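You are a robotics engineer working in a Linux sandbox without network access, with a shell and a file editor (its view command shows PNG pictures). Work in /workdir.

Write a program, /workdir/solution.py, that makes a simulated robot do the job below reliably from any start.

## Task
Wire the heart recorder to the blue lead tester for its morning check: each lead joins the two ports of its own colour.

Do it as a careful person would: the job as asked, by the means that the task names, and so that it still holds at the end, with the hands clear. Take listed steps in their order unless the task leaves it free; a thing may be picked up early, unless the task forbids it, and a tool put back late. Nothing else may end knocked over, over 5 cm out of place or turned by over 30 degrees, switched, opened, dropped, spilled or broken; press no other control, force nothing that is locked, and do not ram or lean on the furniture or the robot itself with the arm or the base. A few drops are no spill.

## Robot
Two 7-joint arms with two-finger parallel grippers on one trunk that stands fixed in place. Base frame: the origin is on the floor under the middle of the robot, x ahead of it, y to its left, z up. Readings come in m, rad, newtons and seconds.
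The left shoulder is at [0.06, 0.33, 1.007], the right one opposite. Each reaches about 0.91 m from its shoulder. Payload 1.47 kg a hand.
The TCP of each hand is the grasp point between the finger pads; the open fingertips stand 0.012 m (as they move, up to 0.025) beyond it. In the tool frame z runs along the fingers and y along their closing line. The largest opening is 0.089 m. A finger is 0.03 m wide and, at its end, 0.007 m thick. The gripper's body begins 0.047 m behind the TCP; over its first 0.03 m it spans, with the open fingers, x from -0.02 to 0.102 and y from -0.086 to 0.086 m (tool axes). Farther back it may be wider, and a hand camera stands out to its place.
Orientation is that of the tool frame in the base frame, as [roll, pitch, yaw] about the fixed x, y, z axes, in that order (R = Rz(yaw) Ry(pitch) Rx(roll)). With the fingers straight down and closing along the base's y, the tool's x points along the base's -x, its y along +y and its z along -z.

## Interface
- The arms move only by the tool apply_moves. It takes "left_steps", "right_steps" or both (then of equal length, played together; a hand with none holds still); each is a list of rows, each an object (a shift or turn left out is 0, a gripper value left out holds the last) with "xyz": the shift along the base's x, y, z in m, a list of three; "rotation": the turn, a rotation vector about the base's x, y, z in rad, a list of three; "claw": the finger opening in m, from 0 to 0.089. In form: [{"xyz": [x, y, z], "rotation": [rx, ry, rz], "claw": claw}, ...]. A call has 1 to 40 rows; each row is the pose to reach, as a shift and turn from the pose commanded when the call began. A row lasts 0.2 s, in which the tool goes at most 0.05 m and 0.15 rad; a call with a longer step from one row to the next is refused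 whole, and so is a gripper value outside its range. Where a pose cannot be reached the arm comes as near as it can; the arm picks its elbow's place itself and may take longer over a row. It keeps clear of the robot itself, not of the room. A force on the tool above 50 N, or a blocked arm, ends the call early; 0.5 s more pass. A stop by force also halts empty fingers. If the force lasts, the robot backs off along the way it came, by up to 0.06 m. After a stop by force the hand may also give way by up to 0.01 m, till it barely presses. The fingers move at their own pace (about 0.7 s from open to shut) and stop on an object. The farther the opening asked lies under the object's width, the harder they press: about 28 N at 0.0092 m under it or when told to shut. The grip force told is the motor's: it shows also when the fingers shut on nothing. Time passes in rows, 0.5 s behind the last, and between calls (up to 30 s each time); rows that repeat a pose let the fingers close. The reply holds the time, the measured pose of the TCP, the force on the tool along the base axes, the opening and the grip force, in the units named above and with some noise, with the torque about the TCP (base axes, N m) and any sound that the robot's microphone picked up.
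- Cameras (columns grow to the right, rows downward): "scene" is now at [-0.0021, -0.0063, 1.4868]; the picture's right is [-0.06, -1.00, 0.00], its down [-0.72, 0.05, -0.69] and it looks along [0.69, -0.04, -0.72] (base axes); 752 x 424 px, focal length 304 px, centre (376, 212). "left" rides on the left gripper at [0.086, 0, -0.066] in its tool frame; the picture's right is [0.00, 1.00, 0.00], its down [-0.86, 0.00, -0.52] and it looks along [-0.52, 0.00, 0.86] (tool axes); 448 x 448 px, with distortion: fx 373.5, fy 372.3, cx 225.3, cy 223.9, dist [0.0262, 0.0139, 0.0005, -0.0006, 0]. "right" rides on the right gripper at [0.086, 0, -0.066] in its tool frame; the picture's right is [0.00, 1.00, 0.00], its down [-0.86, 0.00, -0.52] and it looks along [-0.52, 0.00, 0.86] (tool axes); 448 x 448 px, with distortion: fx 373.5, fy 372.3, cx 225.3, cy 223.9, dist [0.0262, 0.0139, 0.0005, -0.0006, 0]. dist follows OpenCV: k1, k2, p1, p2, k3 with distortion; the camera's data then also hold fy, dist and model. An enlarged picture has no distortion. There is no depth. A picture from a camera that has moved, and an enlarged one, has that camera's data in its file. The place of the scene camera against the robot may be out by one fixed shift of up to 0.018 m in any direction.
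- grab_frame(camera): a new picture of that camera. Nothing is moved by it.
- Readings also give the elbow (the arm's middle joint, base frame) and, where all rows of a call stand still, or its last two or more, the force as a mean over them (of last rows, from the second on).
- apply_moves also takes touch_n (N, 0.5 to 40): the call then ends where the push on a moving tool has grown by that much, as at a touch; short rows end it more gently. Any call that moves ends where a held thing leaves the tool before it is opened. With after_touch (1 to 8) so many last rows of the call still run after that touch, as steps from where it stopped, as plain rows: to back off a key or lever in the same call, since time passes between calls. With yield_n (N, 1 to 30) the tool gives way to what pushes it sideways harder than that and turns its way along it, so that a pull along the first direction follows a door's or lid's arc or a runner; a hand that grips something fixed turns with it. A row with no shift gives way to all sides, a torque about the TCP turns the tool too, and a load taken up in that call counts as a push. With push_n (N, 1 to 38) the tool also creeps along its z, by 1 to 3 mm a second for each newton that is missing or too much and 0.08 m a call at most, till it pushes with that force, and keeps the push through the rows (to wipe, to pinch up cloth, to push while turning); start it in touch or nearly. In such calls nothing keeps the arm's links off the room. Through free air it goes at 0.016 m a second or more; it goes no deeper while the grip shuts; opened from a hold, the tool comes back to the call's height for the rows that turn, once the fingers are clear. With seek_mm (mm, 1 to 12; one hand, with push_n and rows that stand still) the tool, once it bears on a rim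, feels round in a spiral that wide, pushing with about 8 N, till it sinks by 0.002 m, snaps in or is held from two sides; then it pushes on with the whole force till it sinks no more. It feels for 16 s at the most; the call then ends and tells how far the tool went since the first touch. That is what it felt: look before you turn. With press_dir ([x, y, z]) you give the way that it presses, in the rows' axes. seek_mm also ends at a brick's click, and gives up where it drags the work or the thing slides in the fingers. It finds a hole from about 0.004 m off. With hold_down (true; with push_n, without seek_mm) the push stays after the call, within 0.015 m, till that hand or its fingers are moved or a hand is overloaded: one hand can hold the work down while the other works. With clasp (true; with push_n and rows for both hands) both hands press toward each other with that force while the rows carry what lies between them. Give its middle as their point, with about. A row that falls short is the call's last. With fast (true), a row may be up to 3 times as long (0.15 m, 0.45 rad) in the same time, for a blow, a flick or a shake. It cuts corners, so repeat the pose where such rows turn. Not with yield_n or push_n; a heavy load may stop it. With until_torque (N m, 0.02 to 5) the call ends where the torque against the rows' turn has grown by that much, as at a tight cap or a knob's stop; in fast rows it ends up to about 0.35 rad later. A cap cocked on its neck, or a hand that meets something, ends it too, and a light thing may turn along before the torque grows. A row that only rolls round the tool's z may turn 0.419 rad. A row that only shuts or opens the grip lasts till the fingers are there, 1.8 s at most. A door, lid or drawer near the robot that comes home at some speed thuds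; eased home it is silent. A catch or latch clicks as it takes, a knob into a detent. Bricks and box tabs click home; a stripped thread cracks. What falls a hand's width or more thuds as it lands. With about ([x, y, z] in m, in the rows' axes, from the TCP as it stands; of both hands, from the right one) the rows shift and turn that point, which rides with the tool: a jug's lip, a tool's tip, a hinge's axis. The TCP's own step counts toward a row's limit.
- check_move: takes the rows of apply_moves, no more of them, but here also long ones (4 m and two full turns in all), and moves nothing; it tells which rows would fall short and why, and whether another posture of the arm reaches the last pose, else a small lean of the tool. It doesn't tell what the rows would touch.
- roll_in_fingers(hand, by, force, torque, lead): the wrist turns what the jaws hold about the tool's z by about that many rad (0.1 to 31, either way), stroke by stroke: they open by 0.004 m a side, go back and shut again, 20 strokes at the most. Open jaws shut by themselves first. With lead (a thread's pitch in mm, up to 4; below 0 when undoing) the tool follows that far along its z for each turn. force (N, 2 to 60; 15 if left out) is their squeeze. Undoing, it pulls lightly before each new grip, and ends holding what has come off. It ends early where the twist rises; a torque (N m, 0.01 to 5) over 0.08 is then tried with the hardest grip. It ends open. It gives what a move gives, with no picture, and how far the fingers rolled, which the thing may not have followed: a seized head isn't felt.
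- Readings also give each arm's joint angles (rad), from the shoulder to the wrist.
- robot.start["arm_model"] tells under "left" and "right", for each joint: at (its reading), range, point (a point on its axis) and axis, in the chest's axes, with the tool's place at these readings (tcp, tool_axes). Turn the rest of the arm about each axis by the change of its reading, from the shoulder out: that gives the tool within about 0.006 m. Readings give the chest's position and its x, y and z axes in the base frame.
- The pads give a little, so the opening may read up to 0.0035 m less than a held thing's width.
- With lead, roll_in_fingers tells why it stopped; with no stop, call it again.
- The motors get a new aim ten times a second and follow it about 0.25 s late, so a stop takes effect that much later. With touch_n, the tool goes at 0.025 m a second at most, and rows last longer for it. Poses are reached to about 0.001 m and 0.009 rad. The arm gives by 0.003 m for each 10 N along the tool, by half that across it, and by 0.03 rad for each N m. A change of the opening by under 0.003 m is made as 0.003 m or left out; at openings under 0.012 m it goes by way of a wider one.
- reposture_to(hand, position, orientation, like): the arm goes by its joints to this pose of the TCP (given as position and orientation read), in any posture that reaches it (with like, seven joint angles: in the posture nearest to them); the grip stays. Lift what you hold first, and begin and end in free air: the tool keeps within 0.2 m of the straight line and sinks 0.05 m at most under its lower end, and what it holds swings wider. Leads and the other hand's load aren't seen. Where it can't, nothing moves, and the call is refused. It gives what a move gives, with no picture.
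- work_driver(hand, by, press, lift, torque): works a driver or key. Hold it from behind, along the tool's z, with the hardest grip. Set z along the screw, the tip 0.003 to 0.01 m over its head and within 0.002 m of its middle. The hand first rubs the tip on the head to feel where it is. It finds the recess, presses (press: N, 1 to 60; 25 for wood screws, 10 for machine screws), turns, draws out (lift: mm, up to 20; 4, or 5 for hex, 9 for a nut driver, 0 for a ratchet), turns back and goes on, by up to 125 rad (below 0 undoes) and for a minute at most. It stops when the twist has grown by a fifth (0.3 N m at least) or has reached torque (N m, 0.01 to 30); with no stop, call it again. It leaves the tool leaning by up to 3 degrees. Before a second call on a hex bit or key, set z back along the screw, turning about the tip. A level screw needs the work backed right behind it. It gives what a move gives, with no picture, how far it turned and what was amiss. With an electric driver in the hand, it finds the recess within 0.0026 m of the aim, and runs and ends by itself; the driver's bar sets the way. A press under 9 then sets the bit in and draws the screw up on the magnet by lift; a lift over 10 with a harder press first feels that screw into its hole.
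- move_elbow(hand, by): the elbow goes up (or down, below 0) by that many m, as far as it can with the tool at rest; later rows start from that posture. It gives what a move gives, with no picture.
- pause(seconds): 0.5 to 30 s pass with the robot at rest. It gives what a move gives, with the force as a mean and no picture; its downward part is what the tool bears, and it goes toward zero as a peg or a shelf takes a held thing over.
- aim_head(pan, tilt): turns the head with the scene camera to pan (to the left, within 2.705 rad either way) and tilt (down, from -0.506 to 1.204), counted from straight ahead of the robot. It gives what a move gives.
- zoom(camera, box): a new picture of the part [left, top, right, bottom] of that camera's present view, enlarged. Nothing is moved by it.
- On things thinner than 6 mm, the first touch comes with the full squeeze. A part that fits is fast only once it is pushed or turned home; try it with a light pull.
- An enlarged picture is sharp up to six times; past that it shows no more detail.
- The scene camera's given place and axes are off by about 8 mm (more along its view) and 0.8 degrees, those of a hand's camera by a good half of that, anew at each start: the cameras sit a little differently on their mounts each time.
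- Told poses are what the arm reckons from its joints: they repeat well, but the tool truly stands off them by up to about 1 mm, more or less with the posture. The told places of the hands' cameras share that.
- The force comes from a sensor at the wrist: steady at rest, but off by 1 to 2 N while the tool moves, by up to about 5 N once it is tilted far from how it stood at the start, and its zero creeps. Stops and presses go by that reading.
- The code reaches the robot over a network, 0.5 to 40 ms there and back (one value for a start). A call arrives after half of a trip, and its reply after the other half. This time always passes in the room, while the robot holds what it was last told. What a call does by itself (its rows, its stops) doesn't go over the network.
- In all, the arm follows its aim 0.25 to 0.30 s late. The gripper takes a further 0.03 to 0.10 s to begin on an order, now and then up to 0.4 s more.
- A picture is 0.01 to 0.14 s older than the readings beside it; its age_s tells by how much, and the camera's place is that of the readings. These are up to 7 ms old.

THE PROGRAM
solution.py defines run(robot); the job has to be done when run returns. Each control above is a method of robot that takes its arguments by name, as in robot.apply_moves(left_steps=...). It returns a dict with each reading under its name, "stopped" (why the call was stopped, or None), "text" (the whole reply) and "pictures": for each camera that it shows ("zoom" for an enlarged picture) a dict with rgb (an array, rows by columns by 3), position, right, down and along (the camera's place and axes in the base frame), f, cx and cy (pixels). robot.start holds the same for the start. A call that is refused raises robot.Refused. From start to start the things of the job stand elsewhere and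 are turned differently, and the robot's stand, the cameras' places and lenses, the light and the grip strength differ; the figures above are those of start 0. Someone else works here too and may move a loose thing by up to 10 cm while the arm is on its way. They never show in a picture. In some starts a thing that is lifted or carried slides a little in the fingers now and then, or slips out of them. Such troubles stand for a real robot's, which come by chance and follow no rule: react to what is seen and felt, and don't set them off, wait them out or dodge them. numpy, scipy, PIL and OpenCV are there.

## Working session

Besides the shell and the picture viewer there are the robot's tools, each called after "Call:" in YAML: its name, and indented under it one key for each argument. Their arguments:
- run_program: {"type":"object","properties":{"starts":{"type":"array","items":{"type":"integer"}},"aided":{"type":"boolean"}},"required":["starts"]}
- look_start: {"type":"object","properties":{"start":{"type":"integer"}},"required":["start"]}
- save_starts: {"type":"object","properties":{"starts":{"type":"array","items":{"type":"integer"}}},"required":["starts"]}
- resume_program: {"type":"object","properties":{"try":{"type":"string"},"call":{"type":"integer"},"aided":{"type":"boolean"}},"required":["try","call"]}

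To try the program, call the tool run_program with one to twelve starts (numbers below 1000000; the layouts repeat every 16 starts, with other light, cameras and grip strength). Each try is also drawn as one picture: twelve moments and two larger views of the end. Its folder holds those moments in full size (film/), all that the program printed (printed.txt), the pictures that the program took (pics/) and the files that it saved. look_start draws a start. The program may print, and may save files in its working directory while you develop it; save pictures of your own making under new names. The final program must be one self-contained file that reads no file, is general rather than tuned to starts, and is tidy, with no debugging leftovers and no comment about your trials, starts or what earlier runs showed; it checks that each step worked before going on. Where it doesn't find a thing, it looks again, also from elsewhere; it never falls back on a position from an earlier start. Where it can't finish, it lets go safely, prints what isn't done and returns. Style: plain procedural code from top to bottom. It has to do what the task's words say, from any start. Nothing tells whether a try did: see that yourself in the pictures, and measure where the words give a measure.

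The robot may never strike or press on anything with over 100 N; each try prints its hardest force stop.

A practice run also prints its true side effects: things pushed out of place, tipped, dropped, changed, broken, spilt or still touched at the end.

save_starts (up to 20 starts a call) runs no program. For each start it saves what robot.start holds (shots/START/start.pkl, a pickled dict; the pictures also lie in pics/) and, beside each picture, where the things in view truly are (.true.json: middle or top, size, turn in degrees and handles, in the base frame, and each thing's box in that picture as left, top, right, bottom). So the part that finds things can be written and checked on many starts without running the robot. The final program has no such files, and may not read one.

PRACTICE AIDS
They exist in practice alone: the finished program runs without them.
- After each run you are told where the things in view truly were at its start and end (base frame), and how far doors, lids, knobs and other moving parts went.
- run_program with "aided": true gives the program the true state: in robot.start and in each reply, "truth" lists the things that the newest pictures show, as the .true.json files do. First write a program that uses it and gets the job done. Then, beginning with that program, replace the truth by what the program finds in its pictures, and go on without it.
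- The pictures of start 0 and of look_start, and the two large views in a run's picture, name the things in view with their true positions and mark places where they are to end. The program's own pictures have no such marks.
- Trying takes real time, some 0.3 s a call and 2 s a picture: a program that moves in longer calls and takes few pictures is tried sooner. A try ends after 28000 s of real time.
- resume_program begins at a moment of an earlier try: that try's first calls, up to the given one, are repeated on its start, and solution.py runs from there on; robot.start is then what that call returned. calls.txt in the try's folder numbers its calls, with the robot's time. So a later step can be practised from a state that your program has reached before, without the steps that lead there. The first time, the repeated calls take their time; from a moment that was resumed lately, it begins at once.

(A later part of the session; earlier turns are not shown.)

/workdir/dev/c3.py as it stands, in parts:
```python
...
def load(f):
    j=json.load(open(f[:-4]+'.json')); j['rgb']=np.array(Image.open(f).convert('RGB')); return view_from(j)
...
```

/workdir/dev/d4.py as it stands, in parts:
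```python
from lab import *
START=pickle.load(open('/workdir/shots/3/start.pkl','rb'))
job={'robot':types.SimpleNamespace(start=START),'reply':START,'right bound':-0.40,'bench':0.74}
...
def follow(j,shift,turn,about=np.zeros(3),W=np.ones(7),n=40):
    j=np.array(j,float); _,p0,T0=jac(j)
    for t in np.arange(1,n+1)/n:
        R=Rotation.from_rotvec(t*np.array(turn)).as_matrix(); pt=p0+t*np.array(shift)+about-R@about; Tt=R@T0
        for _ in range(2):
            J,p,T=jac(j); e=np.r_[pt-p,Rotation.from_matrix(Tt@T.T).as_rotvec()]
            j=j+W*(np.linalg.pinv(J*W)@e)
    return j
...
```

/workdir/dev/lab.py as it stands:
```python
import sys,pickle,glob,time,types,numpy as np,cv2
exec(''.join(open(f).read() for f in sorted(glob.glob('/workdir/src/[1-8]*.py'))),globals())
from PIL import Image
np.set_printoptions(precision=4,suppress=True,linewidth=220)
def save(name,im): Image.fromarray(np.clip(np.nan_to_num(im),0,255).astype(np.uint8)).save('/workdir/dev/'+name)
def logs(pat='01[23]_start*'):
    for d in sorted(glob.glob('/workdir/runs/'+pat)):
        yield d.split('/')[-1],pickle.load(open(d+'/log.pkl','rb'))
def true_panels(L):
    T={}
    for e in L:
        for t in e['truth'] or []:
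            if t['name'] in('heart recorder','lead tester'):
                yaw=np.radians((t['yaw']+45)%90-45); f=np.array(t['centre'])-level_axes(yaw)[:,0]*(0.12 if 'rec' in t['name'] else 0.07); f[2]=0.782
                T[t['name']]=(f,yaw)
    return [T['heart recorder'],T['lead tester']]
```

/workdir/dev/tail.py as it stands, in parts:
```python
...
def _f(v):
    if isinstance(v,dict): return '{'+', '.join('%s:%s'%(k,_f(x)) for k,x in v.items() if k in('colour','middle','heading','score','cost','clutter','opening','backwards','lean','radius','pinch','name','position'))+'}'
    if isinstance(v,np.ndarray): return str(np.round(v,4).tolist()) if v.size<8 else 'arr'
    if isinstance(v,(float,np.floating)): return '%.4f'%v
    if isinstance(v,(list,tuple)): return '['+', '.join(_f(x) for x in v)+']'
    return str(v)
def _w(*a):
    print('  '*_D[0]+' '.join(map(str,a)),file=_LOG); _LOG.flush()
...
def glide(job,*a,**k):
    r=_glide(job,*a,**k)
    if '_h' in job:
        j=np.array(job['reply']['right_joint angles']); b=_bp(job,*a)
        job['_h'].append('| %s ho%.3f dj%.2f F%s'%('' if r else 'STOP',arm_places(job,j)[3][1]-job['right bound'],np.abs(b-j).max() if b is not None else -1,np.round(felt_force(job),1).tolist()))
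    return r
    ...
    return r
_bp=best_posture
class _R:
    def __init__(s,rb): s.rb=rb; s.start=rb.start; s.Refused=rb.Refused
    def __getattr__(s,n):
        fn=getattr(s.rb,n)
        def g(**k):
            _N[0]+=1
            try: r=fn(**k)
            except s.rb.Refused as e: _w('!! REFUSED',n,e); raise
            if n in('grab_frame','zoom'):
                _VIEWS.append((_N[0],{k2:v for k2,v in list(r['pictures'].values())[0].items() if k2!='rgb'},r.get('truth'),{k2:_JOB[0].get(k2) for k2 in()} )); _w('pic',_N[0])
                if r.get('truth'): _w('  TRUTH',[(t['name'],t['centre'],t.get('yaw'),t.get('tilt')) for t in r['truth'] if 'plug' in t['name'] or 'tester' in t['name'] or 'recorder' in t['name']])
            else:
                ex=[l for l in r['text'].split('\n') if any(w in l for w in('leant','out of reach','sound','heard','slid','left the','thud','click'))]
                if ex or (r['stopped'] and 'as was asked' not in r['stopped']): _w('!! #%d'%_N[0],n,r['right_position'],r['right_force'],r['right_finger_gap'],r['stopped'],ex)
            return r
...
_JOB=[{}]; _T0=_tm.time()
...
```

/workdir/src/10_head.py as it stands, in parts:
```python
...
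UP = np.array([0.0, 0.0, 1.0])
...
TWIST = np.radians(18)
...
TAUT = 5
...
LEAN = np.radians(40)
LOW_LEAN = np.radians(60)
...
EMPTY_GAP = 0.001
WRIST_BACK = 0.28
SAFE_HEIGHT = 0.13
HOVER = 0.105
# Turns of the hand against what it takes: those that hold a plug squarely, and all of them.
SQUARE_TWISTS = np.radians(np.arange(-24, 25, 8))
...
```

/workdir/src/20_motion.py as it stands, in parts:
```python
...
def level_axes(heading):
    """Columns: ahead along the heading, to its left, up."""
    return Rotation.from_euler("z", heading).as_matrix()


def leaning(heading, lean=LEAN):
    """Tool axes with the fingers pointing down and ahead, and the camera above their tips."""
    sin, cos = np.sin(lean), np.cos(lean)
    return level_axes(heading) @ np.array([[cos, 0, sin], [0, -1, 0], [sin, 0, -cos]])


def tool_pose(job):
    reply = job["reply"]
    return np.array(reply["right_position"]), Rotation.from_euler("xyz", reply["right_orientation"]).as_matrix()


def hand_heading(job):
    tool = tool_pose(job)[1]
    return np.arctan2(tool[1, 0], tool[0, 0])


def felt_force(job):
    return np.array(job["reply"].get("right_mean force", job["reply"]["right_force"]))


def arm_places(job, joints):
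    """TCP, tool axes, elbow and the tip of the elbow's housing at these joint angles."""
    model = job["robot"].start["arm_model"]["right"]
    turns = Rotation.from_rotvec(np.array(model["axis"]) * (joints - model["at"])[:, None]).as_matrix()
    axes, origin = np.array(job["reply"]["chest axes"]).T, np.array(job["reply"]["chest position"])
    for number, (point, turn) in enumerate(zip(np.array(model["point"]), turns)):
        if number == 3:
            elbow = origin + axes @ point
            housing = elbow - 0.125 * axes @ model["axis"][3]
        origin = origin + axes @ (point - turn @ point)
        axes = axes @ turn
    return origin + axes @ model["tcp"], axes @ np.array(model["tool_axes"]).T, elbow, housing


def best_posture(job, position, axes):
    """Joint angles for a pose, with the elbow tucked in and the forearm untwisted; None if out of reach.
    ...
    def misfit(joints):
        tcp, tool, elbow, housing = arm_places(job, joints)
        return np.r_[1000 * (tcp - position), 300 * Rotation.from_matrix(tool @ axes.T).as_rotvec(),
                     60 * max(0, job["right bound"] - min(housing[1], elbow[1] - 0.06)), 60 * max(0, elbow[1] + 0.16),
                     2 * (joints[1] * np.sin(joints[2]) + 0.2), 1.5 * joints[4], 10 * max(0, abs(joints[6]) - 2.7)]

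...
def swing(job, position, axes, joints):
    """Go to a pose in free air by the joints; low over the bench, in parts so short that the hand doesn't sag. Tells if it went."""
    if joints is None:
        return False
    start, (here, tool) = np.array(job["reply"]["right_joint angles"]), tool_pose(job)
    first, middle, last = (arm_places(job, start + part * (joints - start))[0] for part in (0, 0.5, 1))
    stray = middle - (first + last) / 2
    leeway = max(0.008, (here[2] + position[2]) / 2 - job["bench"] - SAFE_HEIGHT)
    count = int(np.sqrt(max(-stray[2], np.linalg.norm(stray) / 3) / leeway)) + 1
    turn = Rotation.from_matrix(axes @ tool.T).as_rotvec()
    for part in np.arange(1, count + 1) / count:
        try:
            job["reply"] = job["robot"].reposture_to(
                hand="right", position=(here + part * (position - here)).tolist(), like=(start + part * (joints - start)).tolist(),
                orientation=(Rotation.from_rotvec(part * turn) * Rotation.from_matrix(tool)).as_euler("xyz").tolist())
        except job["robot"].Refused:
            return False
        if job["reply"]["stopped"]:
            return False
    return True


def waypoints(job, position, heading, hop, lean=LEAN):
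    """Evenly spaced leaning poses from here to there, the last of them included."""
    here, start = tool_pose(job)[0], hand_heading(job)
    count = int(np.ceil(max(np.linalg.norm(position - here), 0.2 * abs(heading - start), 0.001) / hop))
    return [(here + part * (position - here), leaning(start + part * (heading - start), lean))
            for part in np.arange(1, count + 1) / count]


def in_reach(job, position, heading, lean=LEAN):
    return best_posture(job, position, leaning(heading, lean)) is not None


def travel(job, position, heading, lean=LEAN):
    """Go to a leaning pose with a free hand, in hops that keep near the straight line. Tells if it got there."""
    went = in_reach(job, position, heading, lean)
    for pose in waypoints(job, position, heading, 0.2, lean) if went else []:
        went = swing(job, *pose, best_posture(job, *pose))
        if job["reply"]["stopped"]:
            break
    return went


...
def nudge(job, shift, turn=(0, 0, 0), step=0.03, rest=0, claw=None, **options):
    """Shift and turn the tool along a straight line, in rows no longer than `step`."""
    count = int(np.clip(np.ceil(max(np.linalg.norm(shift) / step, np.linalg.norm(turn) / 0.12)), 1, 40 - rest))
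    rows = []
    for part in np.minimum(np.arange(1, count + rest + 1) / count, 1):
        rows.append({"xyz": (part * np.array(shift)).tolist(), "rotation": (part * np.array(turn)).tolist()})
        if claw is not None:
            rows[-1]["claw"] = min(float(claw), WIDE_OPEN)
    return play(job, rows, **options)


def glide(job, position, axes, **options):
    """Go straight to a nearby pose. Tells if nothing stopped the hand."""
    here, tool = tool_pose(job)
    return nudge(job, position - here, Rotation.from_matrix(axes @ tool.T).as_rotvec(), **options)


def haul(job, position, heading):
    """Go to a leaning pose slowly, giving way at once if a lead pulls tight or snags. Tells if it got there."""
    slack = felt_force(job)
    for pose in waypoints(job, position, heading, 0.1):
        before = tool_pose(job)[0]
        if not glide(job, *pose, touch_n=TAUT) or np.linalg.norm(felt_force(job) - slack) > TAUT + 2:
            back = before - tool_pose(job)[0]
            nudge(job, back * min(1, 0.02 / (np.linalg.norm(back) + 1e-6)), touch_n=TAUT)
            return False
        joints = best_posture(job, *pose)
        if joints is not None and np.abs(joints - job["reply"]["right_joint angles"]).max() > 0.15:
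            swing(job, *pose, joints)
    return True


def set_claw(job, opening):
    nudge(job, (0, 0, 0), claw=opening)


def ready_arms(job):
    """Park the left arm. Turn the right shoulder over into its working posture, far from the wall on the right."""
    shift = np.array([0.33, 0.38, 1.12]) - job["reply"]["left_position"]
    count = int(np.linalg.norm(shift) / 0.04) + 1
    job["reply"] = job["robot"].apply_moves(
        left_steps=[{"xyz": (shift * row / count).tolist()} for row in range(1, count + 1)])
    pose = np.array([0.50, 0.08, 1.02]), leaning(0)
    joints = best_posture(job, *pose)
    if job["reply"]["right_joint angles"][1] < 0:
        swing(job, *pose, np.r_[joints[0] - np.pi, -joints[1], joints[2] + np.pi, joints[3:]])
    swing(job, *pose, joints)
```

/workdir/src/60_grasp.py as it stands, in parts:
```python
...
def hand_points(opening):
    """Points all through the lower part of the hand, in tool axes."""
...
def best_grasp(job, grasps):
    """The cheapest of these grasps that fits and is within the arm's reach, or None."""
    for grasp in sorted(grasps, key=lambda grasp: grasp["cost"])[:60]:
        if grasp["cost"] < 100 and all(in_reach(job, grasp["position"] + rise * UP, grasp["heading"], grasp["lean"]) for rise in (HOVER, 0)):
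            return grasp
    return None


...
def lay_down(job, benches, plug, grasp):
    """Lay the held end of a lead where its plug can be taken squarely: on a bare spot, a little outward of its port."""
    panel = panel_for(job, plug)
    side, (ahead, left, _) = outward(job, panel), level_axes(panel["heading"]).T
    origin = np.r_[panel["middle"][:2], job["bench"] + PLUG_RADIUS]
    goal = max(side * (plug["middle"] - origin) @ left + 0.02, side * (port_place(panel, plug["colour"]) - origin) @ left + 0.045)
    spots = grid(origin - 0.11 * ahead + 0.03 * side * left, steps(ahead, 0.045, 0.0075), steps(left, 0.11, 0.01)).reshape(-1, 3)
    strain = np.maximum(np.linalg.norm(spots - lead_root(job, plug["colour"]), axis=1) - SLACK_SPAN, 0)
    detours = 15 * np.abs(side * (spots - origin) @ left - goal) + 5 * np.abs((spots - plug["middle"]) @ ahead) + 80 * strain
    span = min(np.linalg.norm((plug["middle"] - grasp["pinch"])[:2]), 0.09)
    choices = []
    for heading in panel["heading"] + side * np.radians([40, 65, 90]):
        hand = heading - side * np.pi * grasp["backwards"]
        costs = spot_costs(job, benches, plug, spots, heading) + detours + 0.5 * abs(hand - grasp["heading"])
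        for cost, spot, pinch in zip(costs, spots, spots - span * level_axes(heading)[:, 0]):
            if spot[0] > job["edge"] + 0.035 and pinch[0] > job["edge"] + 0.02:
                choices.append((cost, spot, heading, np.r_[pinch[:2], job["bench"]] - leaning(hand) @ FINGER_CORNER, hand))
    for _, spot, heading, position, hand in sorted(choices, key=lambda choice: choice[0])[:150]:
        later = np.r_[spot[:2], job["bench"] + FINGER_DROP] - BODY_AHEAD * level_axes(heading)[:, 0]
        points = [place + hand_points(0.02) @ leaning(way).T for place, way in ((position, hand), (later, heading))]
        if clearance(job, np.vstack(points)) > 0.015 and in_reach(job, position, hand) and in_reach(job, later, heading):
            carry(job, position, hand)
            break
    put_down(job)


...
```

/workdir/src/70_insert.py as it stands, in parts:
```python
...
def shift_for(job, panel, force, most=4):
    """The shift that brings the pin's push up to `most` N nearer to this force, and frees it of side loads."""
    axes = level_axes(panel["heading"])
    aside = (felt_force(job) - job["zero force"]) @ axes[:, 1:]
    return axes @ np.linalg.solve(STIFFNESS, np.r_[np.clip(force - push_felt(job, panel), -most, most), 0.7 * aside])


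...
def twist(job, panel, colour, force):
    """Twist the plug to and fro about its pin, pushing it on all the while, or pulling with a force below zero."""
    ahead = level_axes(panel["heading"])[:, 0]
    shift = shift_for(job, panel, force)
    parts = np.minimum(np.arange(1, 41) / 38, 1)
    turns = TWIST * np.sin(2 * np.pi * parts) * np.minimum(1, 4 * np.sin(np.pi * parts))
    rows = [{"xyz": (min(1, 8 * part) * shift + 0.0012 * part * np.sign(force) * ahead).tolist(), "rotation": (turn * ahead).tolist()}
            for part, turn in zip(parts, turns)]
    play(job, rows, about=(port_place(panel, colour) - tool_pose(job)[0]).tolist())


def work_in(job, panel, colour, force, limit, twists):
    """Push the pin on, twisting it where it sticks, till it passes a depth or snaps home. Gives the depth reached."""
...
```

```bash
cd /workdir/dev; cat > d5.py <<'EOF'
from d4 import *
rng=np.random.default_rng(0)
def low(j,shift,turn=(0,0,0)):
    m=1; j=np.array(j)
    for k in range(4):
        j=follow(j,np.array(shift)/4,np.array(turn)/4,n=3); _,_,e,h=arm_places(job,j); m=min(m,min(h[1],e[1]-0.06)+0.40)
    return m,j
R=[]
t0=time.time()
while time.time()-t0<200:
    p=np.array([rng.uniform(0.5,0.72),rng.uniform(-0.42,-0.05),0.769]); h=rng.uniform(-2,2); lean=LEAN if rng.random()<0.7 else LOW_LEAN
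    j=best_posture(job,p+HOVER*UP,leaning(h,lean))
    if j is None or best_posture(job,p,leaning(h,lean)) is None: continue
    m0=low(j,(0,0,0))[0]
    if m0>0.06: continue
    m1,j1=low(j,-HOVER*UP); m2,j2=low(j1,-0.016*level_axes(h)[:,0]); m3,j3=low(j2,0.1*UP)
    # a random haul hop
    q=np.array([rng.uniform(0.52,0.66),rng.uniform(-0.36,-0.05),0.869]); g=rng.uniform(-1.7,1.2)
    m4=1
    if best_posture(job,q,leaning(g)) is not None:
        here=arm_places(job,j3)[0]; n=int(np.ceil(max(np.linalg.norm(q-here),0.2*abs(g-h))/0.1)); jj=j3
        for k in range(1,n+1):
            pose=(here+k/n*(q-here),leaning(h+k/n*(g-h))); a,T,_,_=arm_places(job,jj)
            m,jj=low(jj,pose[0]-a,Rotation.from_matrix(pose[1]@T.T).as_rotvec()); m4=min(m4,m); b=best_posture(job,*pose)
            if b is not None: jj=b
    R.append((min(m1,m2,m3,m4),m0,m1,m2,m3,m4,*p[:2],np.degrees(h),np.degrees(lean),j[4],j[5],*q[:2],np.degrees(g)))
R=np.array(sorted(R)); print(len(R)); print(R[:25].round(3)); print([(R[:,0]<-x).mean() for x in (0.02,0.04,0.06,0.08)])
EOF
python3 d5.py
```

```text
497
[[  -0.19     0.027    0.031    0.041    0.037   -0.19     0.707   -0.416  -30.507   40.      -0.051    0.054    0.547   -0.14    60.789]
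 [  -0.189   -0.012   -0.004    0.022   -0.01    -0.189    0.61    -0.263    1.921   40.      -0.132   -0.215    0.63    -0.17    48.944]
 [  -0.155    0.051    0.055    0.069    0.06    -0.155    0.624   -0.403  -30.89    40.      -0.017   -0.058    0.655   -0.166   42.421]
 [  -0.142   -0.043   -0.134   -0.142   -0.134   -0.06     0.646   -0.301    7.139   40.       1.28    -0.112    0.536   -0.175  -92.059]
 [  -0.124   -0.028   -0.116   -0.124   -0.117   -0.064    0.639   -0.249   11.149   40.       1.28    -0.135    0.628   -0.13    29.126]
 [  -0.124    0.035    0.04     0.063    0.04    -0.124    0.607   -0.326  -15.469   40.       0.007   -0.159    0.642   -0.088   55.443]
 [  -0.12     0.052    0.058    0.076    0.058   -0.12     0.562   -0.414 -107.704   40.      -0.318    1.14     0.571   -0.072   50.737]
 [  -0.109   -0.008   -0.102   -0.109   -0.099    0.026    0.685   -0.352   -4.866   40.       1.083   -0.047    0.607   -0.096  -55.31 ]
 [  -0.107    0.043    0.051    0.073    0.044   -0.107    0.644   -0.111   13.468   40.      -0.001   -0.113    0.582   -0.164   63.363]
 [  -0.103   -0.009   -0.095   -0.103   -0.093   -0.048    0.679   -0.33    -2.453   40.       1.07    -0.07     0.534   -0.093   27.58 ]
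 [  -0.099    0.031    0.033    0.029    0.027   -0.099    0.709   -0.323 -106.33    40.      -0.345    1.692    0.621   -0.154   57.106]
 [  -0.096   -0.009   -0.089   -0.096   -0.085    0.003    0.688   -0.354   -5.678   40.       0.997   -0.055    0.628   -0.068   -5.915]
 [  -0.093   -0.029   -0.081   -0.093   -0.091   -0.085    0.53    -0.064   45.463   40.       1.28    -0.11     0.655   -0.329  -22.769]
 [  -0.093   -0.006   -0.08    -0.093   -0.089   -0.059    0.631   -0.119   33.532   40.       1.144    0.004    0.65    -0.075  -28.538]
 [  -0.092   -0.024   -0.08    -0.092   -0.089   -0.072    0.566   -0.094   36.51    40.       1.28    -0.144    0.648   -0.303    2.247]
 [  -0.092   -0.034   -0.08    -0.092   -0.089   -0.06     0.518   -0.06    45.856   40.       1.28    -0.156    0.624   -0.2    -75.031]
 [  -0.088   -0.009   -0.035   -0.045   -0.04    -0.088    0.652   -0.13    25.753   40.       0.686   -0.088    0.64    -0.197   32.404]
 [  -0.088   -0.007   -0.076   -0.088   -0.078    0.022    0.692   -0.232   13.562   40.       1.005   -0.019    0.63    -0.063  -63.099]
 [  -0.087   -0.004   -0.015   -0.026   -0.023   -0.087    0.713   -0.105   30.986   40.       0.52     0.054    0.654   -0.143   50.063]
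 [  -0.087   -0.014   -0.074   -0.087   -0.084    1.       0.548   -0.06    45.14    40.       1.28    -0.049    0.548   -0.175   32.701]
 [  -0.084   -0.006   -0.07    -0.084   -0.073    0.007    0.7     -0.212   17.953   40.       0.998    0.023    0.594   -0.198  -82.625]
 [  -0.084   -0.01    -0.072   -0.084   -0.078   -0.01     0.627   -0.136   27.5     40.       1.108   -0.083    0.578   -0.173  -61.517]
 [  -0.082   -0.028   -0.043    0.009   -0.082   -0.061    0.639   -0.217   18.922   40.       1.28    -0.072    0.59    -0.128  -73.896]
 [  -0.082    0.056    0.06     0.073    0.063   -0.082    0.718   -0.396  -69.294   40.      -0.353    0.752    0.556   -0.06    49.709]
 [  -0.08    -0.006   -0.065   -0.08    -0.069    0.01     0.689   -0.185   21.916   40.       0.987    0.016    0.598   -0.104  -85.784]]
[np.float64(0.32796780684104626), np.float64(0.1448692152917505), np.float64(0.07243460764587525), np.float64(0.0482897384305835)]
```

```bash
cd /workdir/dev; cat > d6.py <<'EOF'
from d4 import *
import lab
def room(j):
    _,_,e,h=arm_places(job,j); return min(h[1],e[1]-0.06)+0.40
def strict(p,T):
    j=best_posture(job,p,T)
    return None if j is None or (room(j)<0.01 and abs(j[4])>0.55) else j
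if __name__=='__main__':
 for x,z in ((0.56,0.825),(0.64,0.825),(0.6,0.769),(0.6,0.93)):
  print(x,z,'  '+''.join('%5d'%h for h in range(-120,141,10)))
  for y in np.arange(0.12,-0.42,-0.04):
    row=''
    for h in range(-120,141,10):
        p=np.array([x,y,z]); T=leaning(np.radians(h)); j=best_posture(job,p,T)
        row+='    .' if j is None else '%4d%s'%(room(j)*100,'!' if room(j)<0.01 and abs(j[4])>0.55 else '~' if abs(j[4])>0.9 and abs(j[5])<0.4 else ' ')
    print('%8.2f    '%y,row)
EOF
python3 d6.py
```

```text
0.56 0.825    -120 -110 -100  -90  -80  -70  -60  -50  -40  -30  -20  -10    0   10   20   30   40   50   60   70   80   90  100  110  120  130  140
    0.12         .    .    .    .    .    .    .  21   19   17   17   16   16   15~  15   15   12    8    5    3    3    4    5    6    7    8   10 
    0.08         .    .    .    .    .    .  19   18   17   16   16   16   15~  15   16   14    9    5    1    0    0    1    2    4    5    6    7 
    0.04         .    .    .    .  19   18   17   16   16   16   15   15   15   15   15   11    6    1    0    0!   0!   0!   0!   1    3    4    5 
   -0.00         .    .    .  17   16   16   15   15   15   15   15   15   15   16   12    8    2   -1    0!   0!   0!   0!   0!   0!   1    2    3 
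   -0.04         .  15   15   15   15   15   15   15   15   15   15   15   15   14    9    4    0   -3!  -1!   0!   0!   0!   0!   0!   0!   0!   1 
   -0.08       13   14   14   14   14   14   14   14   14   14   14   15   15   11    6    1    0!    .  -3!   0!   0!   0!   0!   0!   0!   0!   0 
   -0.12       12   13   14   14   14   14   14   14   14   14   14   15   13    8    3    0!   0!    .    .  -1!   0!   0!   0!   0!   0!   0!   0!
   -0.16       11   12   13   13   14   14   14   14   14   14   14   14   10    5    0    0!   0!    .    .  -1!   0!   0!   0!   0!   0!   0!   0!
   -0.20        9   11   12   12   13   14   14   14   14   14   15   12    7    1    0!   0!    .    .    .    .    .    .    .    .    .   0!   0!
   -0.24        8    9   10   11   12   13   13   14   14   14   13    9    3    0    0!   0!    .    .    .    .    .    .    .    .    .    .    .
   -0.28        7    8    9   10   12   13   13   13   14   14   11    5    0    0!    .    .    .    .    .    .    .    .    .    .    .    .    .
   -0.32        6    7    8   10   11   12   13   13   14   12    7    2    0     .    .    .    .    .    .    .    .    .    .    .    .    .    .
   -0.36        5    6    7    9   10   12   13   13   13    9    4    0     .    .    .    .    .    .    .    .    .    .    .    .    .    .    .
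   -0.40        3    5    7    8   10   12   13   13   10    6    0     .    .    .    .    .    .    .    .    .    .    .    .    .    .    .    .
0.64 0.825    -120 -110 -100  -90  -80  -70  -60  -50  -40  -30  -20  -10    0   10   20   30   40   50   60   70   80   90  100  110  120  130  140
    0.12         .    .    .    .    .    .    .    .  20   17   16   15   15   15   14   14   11    8    6    6    6    6    7    8     .    .    .
    0.08         .    .    .    .    .    .    .  19   17   16   15   15   15   14   14   12    8    4    3    2    3    4    5    5    6     .    .
    0.04         .    .    .    .    .    .  18   16   15   15   15   14   14   14   13    9    4    1    0    0    0!   1    2    3    4     .    .
   -0.00         .    .    .    .    .  16   15   15   14   14   14   14   14   14   11    6    1    0    0!   0!   0!   0!   0!   1    2    3     .
   -0.04         .    .    .    .  15   14   14   14   14   14   14   14   14   12    8    2    0    0!   0!   0!   0!   0!   0!   0!   0!   1     .
   -0.08         .    .    .  14   14   14   14   14   14   14   14   14   14   10    4    0    0!   0!   0!   0!   0!   0!   0!   0!   0!   0!   0 
   -0.12         .    .  13   13   13   14   14   14   14   14   14   14   11    6    1   -3   -3!  -1!   0!   0!   0!   0!   0!   0!   0!   0!   0!
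   -0.16         .  10   11   12   13   13   13   13   13   14   14   13    9    3   -1     .    .  -3!   0!   0!   0!   0!   0!   0!   0!   0!   0!
   -0.20        7    9   10   11   12   13   13   13   13   13   13   10    5    0    0!    .    .  -4!    .    .    .    .    .    .    .   0!   0!
   -0.24        6    8    9   10   11   12   13   13   13   13   12    7    2    0!   0!    .    .    .    .    .    .    .    .    .    .    .    .
   -0.28        5    7    8    9   10   11   12   13   13   13    9    4    0    0!    .    .    .    .    .    .    .    .    .    .    .    .    .
   -0.32        4    5    7    8    9   10   12   13   13   10    6    1    0!    .    .    .    .    .    .    .    .    .    .    .    .    .    .
   -0.36        3    4    5    7    8   10   11   12   11    8    3    0     .    .    .    .    .    .    .    .    .    .    .    .    .    .    .
   -0.40        1    3    4    6    7    9   10   10    9    5    0     .    .    .    .    .    .    .    .    .    .    .    .    .    .    .    .
0.6 0.769    -120 -110 -100  -90  -80  -70  -60  -50  -40  -30  -20  -10    0   10   20   30   40   50   60   70   80   90  100  110  120  130  140
    0.12         .    .    .    .    .    .    .    .  19   17   16   16   15   15~  15~  16   13    8    5    4    5    6    7    8    8    9     .
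    0.08         .    .    .    .    .    .  20   18   17   16   15   15   15~  15~  15~  15   10    5    2    1    2    3    4    5    6    7     .
    0.04         .    .    .    .    .  19   17   16   16   15   15   15   14~  15~  17   12    7    2    0    0!   0!   0!   2    3    4    5    6 
   -0.00         .    .    .    .  17   16   15   15   15   15   15   14~  14~  18   14    9    3   -1    0!   0!   0!   0!   0!   1    2    3    4 
   -0.04         .    .    .  15   15   15   15   15   14   14   14~  14~  16~  15   11    5    0   -4   -1!   0!   0!   0!   0!   0!   0!   1    2 
   -0.08         .    .  14   14   14   14   14   14   14   14   14~  14~  17   13    7    2    0!    .  -3!   0!   0!   0!   0!   0!   0!   0!   0 
   -0.12       11   13   13   14   14   14   14   14   14   14   14~  18   14    9    4    0    0!    .    .  -2!   0!   0!   0!   0!   0!   0!   0!
   -0.16       10   12   13   13   13   14   14   14   14   14   14~  16   11    6    0    0!   0!    .    .  -2!   0!   0!   0!   0!   0!   0!   0!
   -0.20        9   10   12   13   13   13   13   14   14   14   17   13    8    2    0    0!   0!    .    .    .    .    .    .    .    .   0!   0!
   -0.24        8    9   10   12   13   13   13   13   14   14   14   10    4    0    0!   0!    .    .    .    .    .    .    .    .    .    .    .
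   -0.28        6    8    9   11   12   13   13   14   14   16   12    6    0    0     .    .    .    .    .    .    .    .    .    .    .    .    .
   -0.32        5    7    8   10   11   13   13   14   14   13    8    2    0     .    .    .    .    .    .    .    .    .    .    .    .    .    .
   -0.36        4    5    7    9   10   12   14   14   14    9    4    0     .    .    .    .    .    .    .    .    .    .    .    .    .    .    .
   -0.40        2    4    6    8   10   12   13   13   11    6    0     .    .    .    .    .    .    .    .    .    .    .    .    .    .    .    .
0.6 0.93    -120 -110 -100  -90  -80  -70  -60  -50  -40  -30  -20  -10    0   10   20   30   40   50   60   70   80   90  100  110  120  130  140
    0.12         .    .    .    .    .    .    .    .  19   17   16   15   15   15   15   12    9    6    5    4    4    4    5    6    7     .    .
    0.08         .    .    .    .    .    .    .  18   16   16   15   15   15   14   12    9    6    3    1    1    1    2    3    4    5    6     .
    0.04         .    .    .    .    .    .  17   16   15   15   15   15   14   13   10    6    3    0    0    0!   0!   0!   0!   1    3    4     .
   -0.00         .    .    .    .  18   16   15   15   15   14   14   14   13   11    7    3    0    0    0!   0!   0!   0!   0!   0!   1    2    3 
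   -0.04         .    .    .  16   15   14   14   14   14   14   14   13   11    8    5    0    0    0!   0!   0!   0!   0!   0!   0!   0!   0!   1 
   -0.08         .    .  14   14   14   14   14   14   14   14   13   12   10    6    2    0    0!   0!   0!   0!   0!   0!   0!   0!   0!   0!   0 
   -0.12         .  12   13   13   13   13   13   13   13   13   12   10    7    3    0    0!   0!   0!   0!   0!   0!   0!   0!   0!   0!   0!   0!
   -0.16        9   10   11   12   12   12   12   12   12   12   11    9    5    1    0!   0!  -4!  -3!   0!   0!   0!   0!   0!   0!   0!   0!   0!
   -0.20        8    9   10   10   11   11   11   12   12   11    9    7    3    0    0!   0!    .    .    .    .    .    .    .    .    .   0!   0!
   -0.24        7    8    9    9   10   10   11   11   11   10    8    5    0    0!   0!   0!    .    .    .    .    .    .    .    .    .    .    .
   -0.28        6    7    8    8    9   10   10   10   10    9    6    2    0    0!    .    .    .    .    .    .    .    .    .    .    .    .    .
   -0.32        4    6    7    7    8    9   10   10    9    7    4    0    0!    .    .    .    .    .    .    .    .    .    .    .    .    .    .
   -0.36        3    5    6    7    8    8    9    9    8    6    2    0     .    .    .    .    .    .    .    .    .    .    .    .    .    .    .
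   -0.40        2    4    5    6    7    8    8    8    7    4    0     .    .    .    .    .    .    .    .    .    .    .    .    .    .    .    .
```

```bash
cd /workdir; python3 - <<'EOF'
p='/workdir/src/20_motion.py'; s=open(p).read()
a=s.index('def arm_places('); b=s.index('def waypoints(')
s=s[:a]+'''def joint_angles(job):
    return np.array(job["reply"]["right_joint angles"])


def arm_places(job, joints):
    """TCP, tool axes and elbow at these joint angles, and how far the elbow and its housing stay from their right bound."""
    model = job["robot"].start["arm_model"]["right"]
    turns = Rotation.from_rotvec(np.array(model["axis"]) * (joints - model["at"])[:, None]).as_matrix()
    axes, origin = np.array(job["reply"]["chest axes"]).T, np.array(job["reply"]["chest position"])
    for number, (point, turn) in enumerate(zip(np.array(model["point"]), turns)):
        if number == 3:
            elbow = origin + axes @ point
            room = elbow[1] - max(0.06, 0.125 * axes[1] @ model["axis"][3]) - job["right bound"]
        origin = origin + axes @ (point - turn @ point)
        axes = axes @ turn
    return origin + axes @ model["tcp"], axes @ np.array(model["tool_axes"]).T, elbow, room


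def pose_error(job, joints, position, axes):
    tcp, tool, _, _ = arm_places(job, joints)
    return np.r_[position - tcp, Rotation.from_matrix(axes @ tool.T).as_rotvec()]


def wrist_room(job, position, axes):
    return (position - WRIST_BACK * axes[:, 2])[1] - 0.06 - job["right bound"]


def best_posture(job, position, axes):
    """Joint angles for a pose, with the elbow tucked in and the forearm untwisted; None if out of reach.

    The second joint keeps its sign, so that the elbow never swings out on the way between two such postures.
    """
    def misfit(joints):
        tcp, tool, elbow, room = arm_places(job, joints)
        return np.r_[1000 * (tcp - position), 300 * Rotation.from_matrix(tool @ axes.T).as_rotvec(),
                     60 * min(0, room), 60 * max(0, elbow[1] + 0.16),
                     2 * (joints[1] * np.sin(joints[2]) + 0.2), 1.5 * joints[4], 10 * max(0, abs(joints[6]) - 2.7)]

    if wrist_room(job, position, axes) < 0:
        return None
    low, high = np.array(job["robot"].start["arm_model"]["right"]["range"]).T
    bearing = np.arctan2(position[1] + 0.33, position[0] - 0.06)
    twist = (bearing - np.arctan2(axes[1, 0], axes[0, 0]) + np.pi) % (2 * np.pi) - np.pi
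    low[1], low[4], high[4] = 0.1, -1.3, 1.3
    seed = np.clip([bearing + 0.8, 0.5, -0.8, 2.0, 0, 0.3, twist], low + 0.05, high - 0.05)
    fit = least_squares(misfit, seed, bounds=(low + 0.02, high - 0.02), xtol=1e-4, ftol=1e-4, max_nfev=80)
    return fit.x if np.linalg.norm(fit.fun[:6]) < 1 and fit.cost < 6 and arm_places(job, fit.x)[3] > -OVERSHOOT else None


def clears_wall(job, joints, position, axes):
    """Whether the arm keeps off the wall on the straight way to a pose, on which it moves its joints as little as it can."""
    least = min(-OVERSHOOT, arm_places(job, joints)[3] - 0.002)
    for remaining in range(12, 0, -1):
        error = pose_error(job, joints, position, axes)
        slopes = np.array([error - pose_error(job, joints + change, position, axes) for change in 1e-4 * np.eye(7)]).T / 1e-4
        joints = joints + np.linalg.pinv(slopes) @ error / remaining
        if arm_places(job, joints)[3] < least:
            return False
    return wrist_room(job, position, axes) > -OVERSHOOT


def swing(job, position, axes, joints):
    """Go to a pose in free air by the joints. A way that would sag toward the devices is lifted, part by part. Tells if it went."""
    if joints is None:
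        return False
    start, height = joint_angles(job), tool_pose(job)[0][2]
    first, middle, last = (arm_places(job, start + part * (joints - start))[0][2] for part in (0, 0.5, 1))
    leeway = max(0.008, (first + last) / 2 - job["bench"] - SAFE_HEIGHT)
    count = int(np.sqrt(max(0, (first + last) / 2 - middle) / leeway)) + 1
    for part in np.arange(1, count + 1) / count:
        like = start + part * (joints - start)
        place, turned = arm_places(job, like)[:2] if part < 1 else (position, axes)
        try:
            job["reply"] = job["robot"].reposture_to(
                hand="right", position=np.r_[place[:2], height + part * (position[2] - height)].tolist(),
                orientation=Rotation.from_matrix(turned).as_euler("xyz").tolist(), like=like.tolist())
        except job["robot"].Refused:
            return False
        if job["reply"]["stopped"]:
            return False
    return True


'''+s[b:]
s=s.replace('''def travel(job, position''','''def can_sink_to(job, position, heading, lean=LEAN):
    """Whether the hand can hover over a leaning pose and sink to it."""
    joints = best_posture(job, position + HOVER * UP, leaning(heading, lean))
    return joints is not None and in_reach(job, position, heading, lean) and clears_wall(job, joints, position, leaning(heading, lean))


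def travel(job, position''')
a=s.index('def haul('); b=s.index('def set_claw(')
s=s[:a]+'''def haul(job, position, heading):
    """Go to a leaning pose slowly, giving way at once if a lead pulls tight or snags. Tells if it got there.

    Where the elbow would come near the wall, the way bends to the left.
    """
    slack = felt_force(job)
    for _ in range(16):
        before, way = tool_pose(job)[0], waypoints(job, position, heading, 0.1)
        detours = ((way[0][0] + [0, left, 0], way[0][1]) for left in (0, 0.04, 0.08, 0.12))
        pose = next((pose for pose in detours if clears_wall(job, joint_angles(job), *pose)), None)
        if pose is None:
            return False
        if not glide(job, *pose, touch_n=TAUT) or np.linalg.norm(felt_force(job) - slack) > TAUT + 2:
            back = before - tool_pose(job)[0]
            nudge(job, back * min(1, 0.02 / (np.linalg.norm(back) + 1e-6)), touch_n=TAUT)
            return False
        joints = best_posture(job, *pose)
        if joints is not None and np.abs(joints - joint_angles(job)).max() > 0.15:
            swing(job, *pose, joints)
        if len(way) == 1 and np.allclose(pose[0], position):
            return True
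    return False


'''+s[b:]
s=s.replace('''if job["reply"]["right_joint angles"][1] < 0:''','''if joint_angles(job)[1] < 0:''')
open(p,'w').write(s)
p='/workdir/src/10_head.py'; s=open(p).read()
s=s.replace('''WRIST_BACK = 0.28
''','''WRIST_BACK = 0.28
# How far the arm may pass its right bound for a moment, still well short of the wall.
OVERSHOOT = 0.045
''')
open(p,'w').write(s)
p='/workdir/src/60_grasp.py'; s=open(p).read()
s=s.replace('''all(in_reach(job, grasp["position"] + rise * UP, grasp["heading"], grasp["lean"]) for rise in (HOVER, 0)):''','''can_sink_to(job, grasp["position"], grasp["heading"], grasp["lean"]):''')
s=s.replace("in_reach(job, position, hand) and in_reach(job, later, heading)","can_sink_to(job, position, hand) and can_sink_to(job, later, heading)")
open(p,'w').write(s)
p='/workdir/src/70_insert.py'; s=open(p).read()
s=s.replace('''    """Twist the plug to and fro about its pin, pushing it on all the while, or pulling with a force below zero."""
    ahead = level_axes(panel["heading"])[:, 0]
    shift = shift_for(job, panel, force)
    parts = np.minimum(np.arange(1, 41) / 38, 1)
    turns = TWIST * np.sin(2 * np.pi * parts) * np.minimum(1, 4 * np.sin(np.pi * parts))
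''','''    """Twist the plug to and fro about its pin, pushing it on all the while, or pulling with a force below zero.

    The turn to the right swings the elbow toward the wall, so it goes only as far as there is room.
    """
    ahead, (position, tool) = level_axes(panel["heading"])[:, 0], tool_pose(job)
    right = next((turn for turn in np.linspace(TWIST, 0, 10)
                  if clears_wall(job, joint_angles(job), position, Rotation.from_rotvec(turn * ahead).as_matrix() @ tool)), 0)
    shift = shift_for(job, panel, force)
    parts = np.minimum(np.arange(1, 41) / 38, 1)
    turns = np.where(parts < 0.5, right, TWIST + (TWIST - right) / 3) * np.sin(2 * np.pi * parts) * np.minimum(1, 4 * np.sin(np.pi * parts))
''')
open(p,'w').write(s)
p='/workdir/dev/tail.py'; s=open(p).read()
s=s.replace('''arm_places(job,j)[3][1]-job['right bound']''','''arm_places(job,j)[3]''')
s=s.replace('''                ex=[l for l in''','''                if 'right bound' in _JOB[0]:
                    ro=arm_places(_JOB[0],np.array(r['right_joint angles']))[3]
                    if ro<-0.035: _w('!! #%d ROOM %.3f'%(_N[0],ro),n,np.round(r['right_joint angles'],2).tolist())
                ex=[l for l in''')
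s=s.replace('''_bp=best_posture
''','''_bp=best_posture
_sw=swing
def swing(job,*a):
    n=_N[0]; r=_sw(job,*a)
    if _N[0]-n>1: _w('swing in parts',_N[0]-n,r,_f(a[0]))
    return r
''')
open(p,'w').write(s)
EOF
./build.sh
cat > dev/d7.py <<'EOF'
# offline robot: min-norm apply_moves, nearest-posture reposture; random grasp + haul; records wall room and lowest point
from lab import *
import lab
START=pickle.load(open('/workdir/shots/3/start.pkl','rb'))
G=haul.__globals__
job={'reply':dict(START),'right bound':-0.40,'bench':0.74,'snapped':False}
S={'room':1,'low':9,'calls':0}
def note(j):
    p,T,e,r=arm_places(job,j); S['room']=min(S['room'],r,wrist_room(job,p,T)); S['low']=min(S['low'],(p+HP@T.T)[:,2].min()-0.74)
HP=hand_points(0.03)
def put(j):
    p,T,_,_=arm_places(job,j); S['calls']+=1
    return dict(START,**{'right_position':p,'right_orientation':Rotation.from_matrix(T).as_euler('xyz'),'right_joint angles':j,'right_force':np.zeros(3),'stopped':None,'text':''})
def follow(j,p,T,n,rec):
    for rem in list(range(n,0,-1))+[1,1]:
        e=pose_error(job,j,p,T); J=np.array([e-pose_error(job,j+c,p,T) for c in 1e-4*np.eye(7)]).T/1e-4
        j=j+J.T@np.linalg.solve(J@J.T+1e-6*np.eye(6),e)/rem
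        if rec: note(j)
    return j
class Rb:
    start=START
    class Refused(Exception): pass
    def apply_moves(s,right_steps,**k):
        r=right_steps[-1]; p,T=tool_pose(job)
        return put(follow(joint_angles(job),p+r['xyz'],Rotation.from_rotvec(r['rotation']).as_matrix()@T,10,True))
    def reposture_to(s,hand,position,orientation,like):
        j=follow(np.array(like),np.array(position),Rotation.from_euler('xyz',orientation).as_matrix(),2,False); a=joint_angles(job)
        for t in np.linspace(0,1,7): note(a+t*(j-a))
        return put(j)
job['robot']=Rb()
rng=np.random.default_rng(int(sys.argv[1])); R=[]; t0=time.time(); rej=0
while time.time()-t0<240:
    p=np.array([rng.uniform(0.52,0.72),rng.uniform(-0.42,0.15),0.769]); h=rng.uniform(-2,2); lean=LEAN if rng.random()<0.8 else LOW_LEAN
    q=np.array([rng.uniform(0.52,0.66),rng.uniform(-0.36,0.12),0.769]); g=rng.uniform(-1.7,1.7)
    if np.linalg.norm(p-q)>0.25 or not in_reach(job,p,h,lean) or not in_reach(job,q,g): continue
    if not (can_sink_to(job,p,h,lean) and can_sink_to(job,q,g)): rej+=1; continue
    st=np.array([0.49,rng.choice([0.08,-0.11,-0.30]),0.99]); job['reply']=put(best_posture(job,st,leaning(0))); S.update(room=1,low=9,calls=0)
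    hl=np.clip(h+rng.choice([0,0,0,-0.7,0.7,3.14]),-1.57,1.57)
    travel(job,p+level_axes(hl)@[-0.035,0,0.102],hl); travel(job,p+HOVER*UP,h,lean); r0,low,c0=S['room'],S['low'],S['calls']
    nudge(job,-HOVER*UP); nudge(job,-0.016*level_axes(h)[:,0]); nudge(job,0.06*UP); c=S['calls']
    ok=haul(job,np.r_[q[:2],0.829],g); c=S['calls']-c
    nudge(job,-0.06*UP); nudge(job,0.008*UP-0.025*tool_pose(job)[1][:,2]); ok2=haul(job,np.r_[tool_pose(job)[0][:2],0.93],hand_heading(job))
    R.append((S['room'],r0,low,ok,ok2,c0,c,*p[:2],np.degrees(h),np.degrees(lean),*q[:2],np.degrees(g)))
R=np.array(sorted(R)); print(len(R),'rejected',rej,'haul ok',R[:,3].mean(),'rise ok',R[:,4].mean(),'calls',R[:,5].mean(),R[:,6].mean())
print(R[:8].round(3)); print(R[np.argsort(R[:,2])[:6]].round(3)); print(R[(R[:,3]*R[:,4])==0][:12].round(3))
EOF
cd dev; python3 d7.py 0 > o1.txt & python3 d7.py 1 > o2.txt; wait; cat o1.txt o2.txt
```

```text
1306 solution.py
401 rejected 35 haul ok 0.9800498753117207 rise ok 0.9975062344139651 calls 3.4089775561097255 5.7356608478802995
[[ -0.399   0.036   0.066   1.      1.      3.      7.      0.644   0.072  11.149  60.      0.623   0.118 -30.934]
 [ -0.111  -0.111   0.09    1.      1.      4.     11.      0.678  -0.07  103.838  40.      0.631  -0.149 -48.01 ]
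 [ -0.085  -0.085   0.095   1.      1.      5.      8.      0.609   0.117  39.835  40.      0.587   0.041 -70.146]
 [ -0.084  -0.084   0.098   1.      1.      8.      4.      0.602   0.102  17.967  40.      0.626   0.111  48.718]
 [ -0.074  -0.003   0.102   0.      1.      3.     21.      0.614   0.022  27.62   40.      0.636  -0.194  34.023]
 [ -0.052  -0.012   0.098   1.      1.      4.      4.      0.603  -0.057  41.616  40.      0.541  -0.031   1.282]
 [ -0.05   -0.004   0.094   1.      1.      4.      8.      0.672  -0.114  39.594  40.      0.549   0.085 -33.596]
 [ -0.05   -0.002   0.096   1.      1.      4.      5.      0.717  -0.002  16.664  40.      0.581  -0.032  51.219]]
[[ -0.003  -0.003   0.011   1.      1.      3.      6.      0.68    0.055  60.541  40.      0.523  -0.044 -17.288]
 [ -0.003  -0.003   0.05    1.      1.      3.      4.      0.562   0.101  82.072  40.      0.544   0.047  44.334]
 [ -0.019  -0.019   0.056   1.      1.      3.      5.      0.592  -0.04   37.617  40.      0.603  -0.283  -4.738]
 [ -0.007  -0.003   0.056   1.      1.      9.     10.      0.552   0.077 -62.581  40.      0.529  -0.058  33.657]
 [ -0.007  -0.003   0.057   1.      1.      2.      6.      0.717  -0.076  93.47   40.      0.558  -0.01   11.465]
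 [ -0.007  -0.007   0.059   1.      1.      9.      4.      0.586  -0.112 -42.706  60.      0.58    0.033 -79.902]]
[[ -0.074  -0.003   0.102   0.      1.      3.     21.      0.614   0.022  27.62   40.      0.636  -0.194  34.023]
 [ -0.046   0.117   0.099   0.      1.      4.      4.      0.577  -0.203 -16.038  40.      0.615  -0.119  68.363]
 [ -0.045   0.036   0.102   0.      1.      2.      4.      0.521  -0.145 -11.714  40.      0.552  -0.019  68.505]
 [ -0.038  -0.031   0.068   0.      1.      5.     17.      0.594  -0.079   5.776  60.      0.646  -0.167  26.549]
 [ -0.037  -0.003   0.105   1.      0.      2.      7.      0.578  -0.253 -82.306  40.      0.529  -0.291  11.076]
 [ -0.031   0.129   0.095   0.      1.      5.     21.      0.658  -0.174 -58.806  60.      0.553  -0.043  51.127]
 [ -0.03    0.134   0.102   0.      1.      2.     10.      0.533  -0.006 -94.477  40.      0.642  -0.133  80.381]
 [ -0.03    0.098   0.102   0.      1.      4.      4.      0.626  -0.32  -30.807  40.      0.589  -0.094  97.105]
 [ -0.029   0.036   0.102   0.      1.      2.      5.      0.566  -0.213 -51.047  40.      0.654  -0.152  60.278]]
397 rejected 31 haul ok 0.9874055415617129 rise ok 1.0 calls 3.3425692695214106 6.143576826196473
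[[ -0.112  -0.112   0.088   1.      1.      8.      3.      0.688  -0.097 -53.447  40.      0.55   -0.07  -96.151]
 [ -0.096  -0.096   0.095   1.      1.      8.      4.      0.552   0.133   3.683  40.      0.607   0.013  22.014]
 [ -0.082   0.036   0.102   0.      1.      3.     20.      0.693  -0.247 -40.613  40.      0.555  -0.093  52.341]
 [ -0.059  -0.059   0.101   1.      1.      4.     10.      0.606   0.132  82.326  60.      0.601   0.002 -47.672]
 [ -0.058  -0.008   0.096   1.      1.      4.     11.      0.632  -0.027  38.149  60.      0.559   0.016 -88.589]
 [ -0.051  -0.024   0.096   1.      1.      5.      8.      0.577  -0.093  32.707  40.      0.561   0.021 -45.195]
 [ -0.048  -0.003   0.102   0.      1.      3.     19.      0.644  -0.066 -14.796  40.      0.659  -0.156  30.676]
 [ -0.045  -0.01    0.092   1.      1.     10.     13.      0.615  -0.04  -63.353  40.      0.658  -0.048  93.608]]
[[ -0.008  -0.008  -0.031   1.      1.      3.      6.      0.531   0.058  55.387  60.      0.521  -0.151 -42.117]
 [ -0.036  -0.018  -0.005   1.      1.      4.      4.      0.526   0.021  50.877  40.      0.586  -0.005  65.08 ]
 [ -0.017  -0.017   0.002   1.      1.      3.      7.      0.548   0.008  47.131  40.      0.636   0.024 -32.583]
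 [ -0.004  -0.003   0.011   1.      1.      2.      9.      0.684   0.047 101.53   60.      0.566  -0.02    1.637]
 [ -0.008  -0.003   0.016   1.      1.      2.     10.      0.703   0.011  90.806  40.      0.586  -0.164 -64.651]
 [ -0.04   -0.008   0.017   1.      1.      7.     10.      0.528   0.11   25.778  40.      0.624  -0.091  84.733]]
[[ -0.082   0.036   0.102   0.      1.      3.     20.      0.693  -0.247 -40.613  40.      0.555  -0.093  52.341]
 [ -0.048  -0.003   0.102   0.      1.      3.     19.      0.644  -0.066 -14.796  40.      0.659  -0.156  30.676]
 [ -0.04    0.134   0.1     0.      1.      2.     20.      0.647   0.084 -25.796  60.      0.632  -0.123  35.573]
 [ -0.034  -0.013   0.088   0.      1.      2.     17.      0.623  -0.167  16.484  40.      0.593  -0.085  41.871]
 [ -0.034   0.111   0.102   0.      1.      3.     17.      0.701  -0.235 -36.011  60.      0.639  -0.2    20.334]]
```

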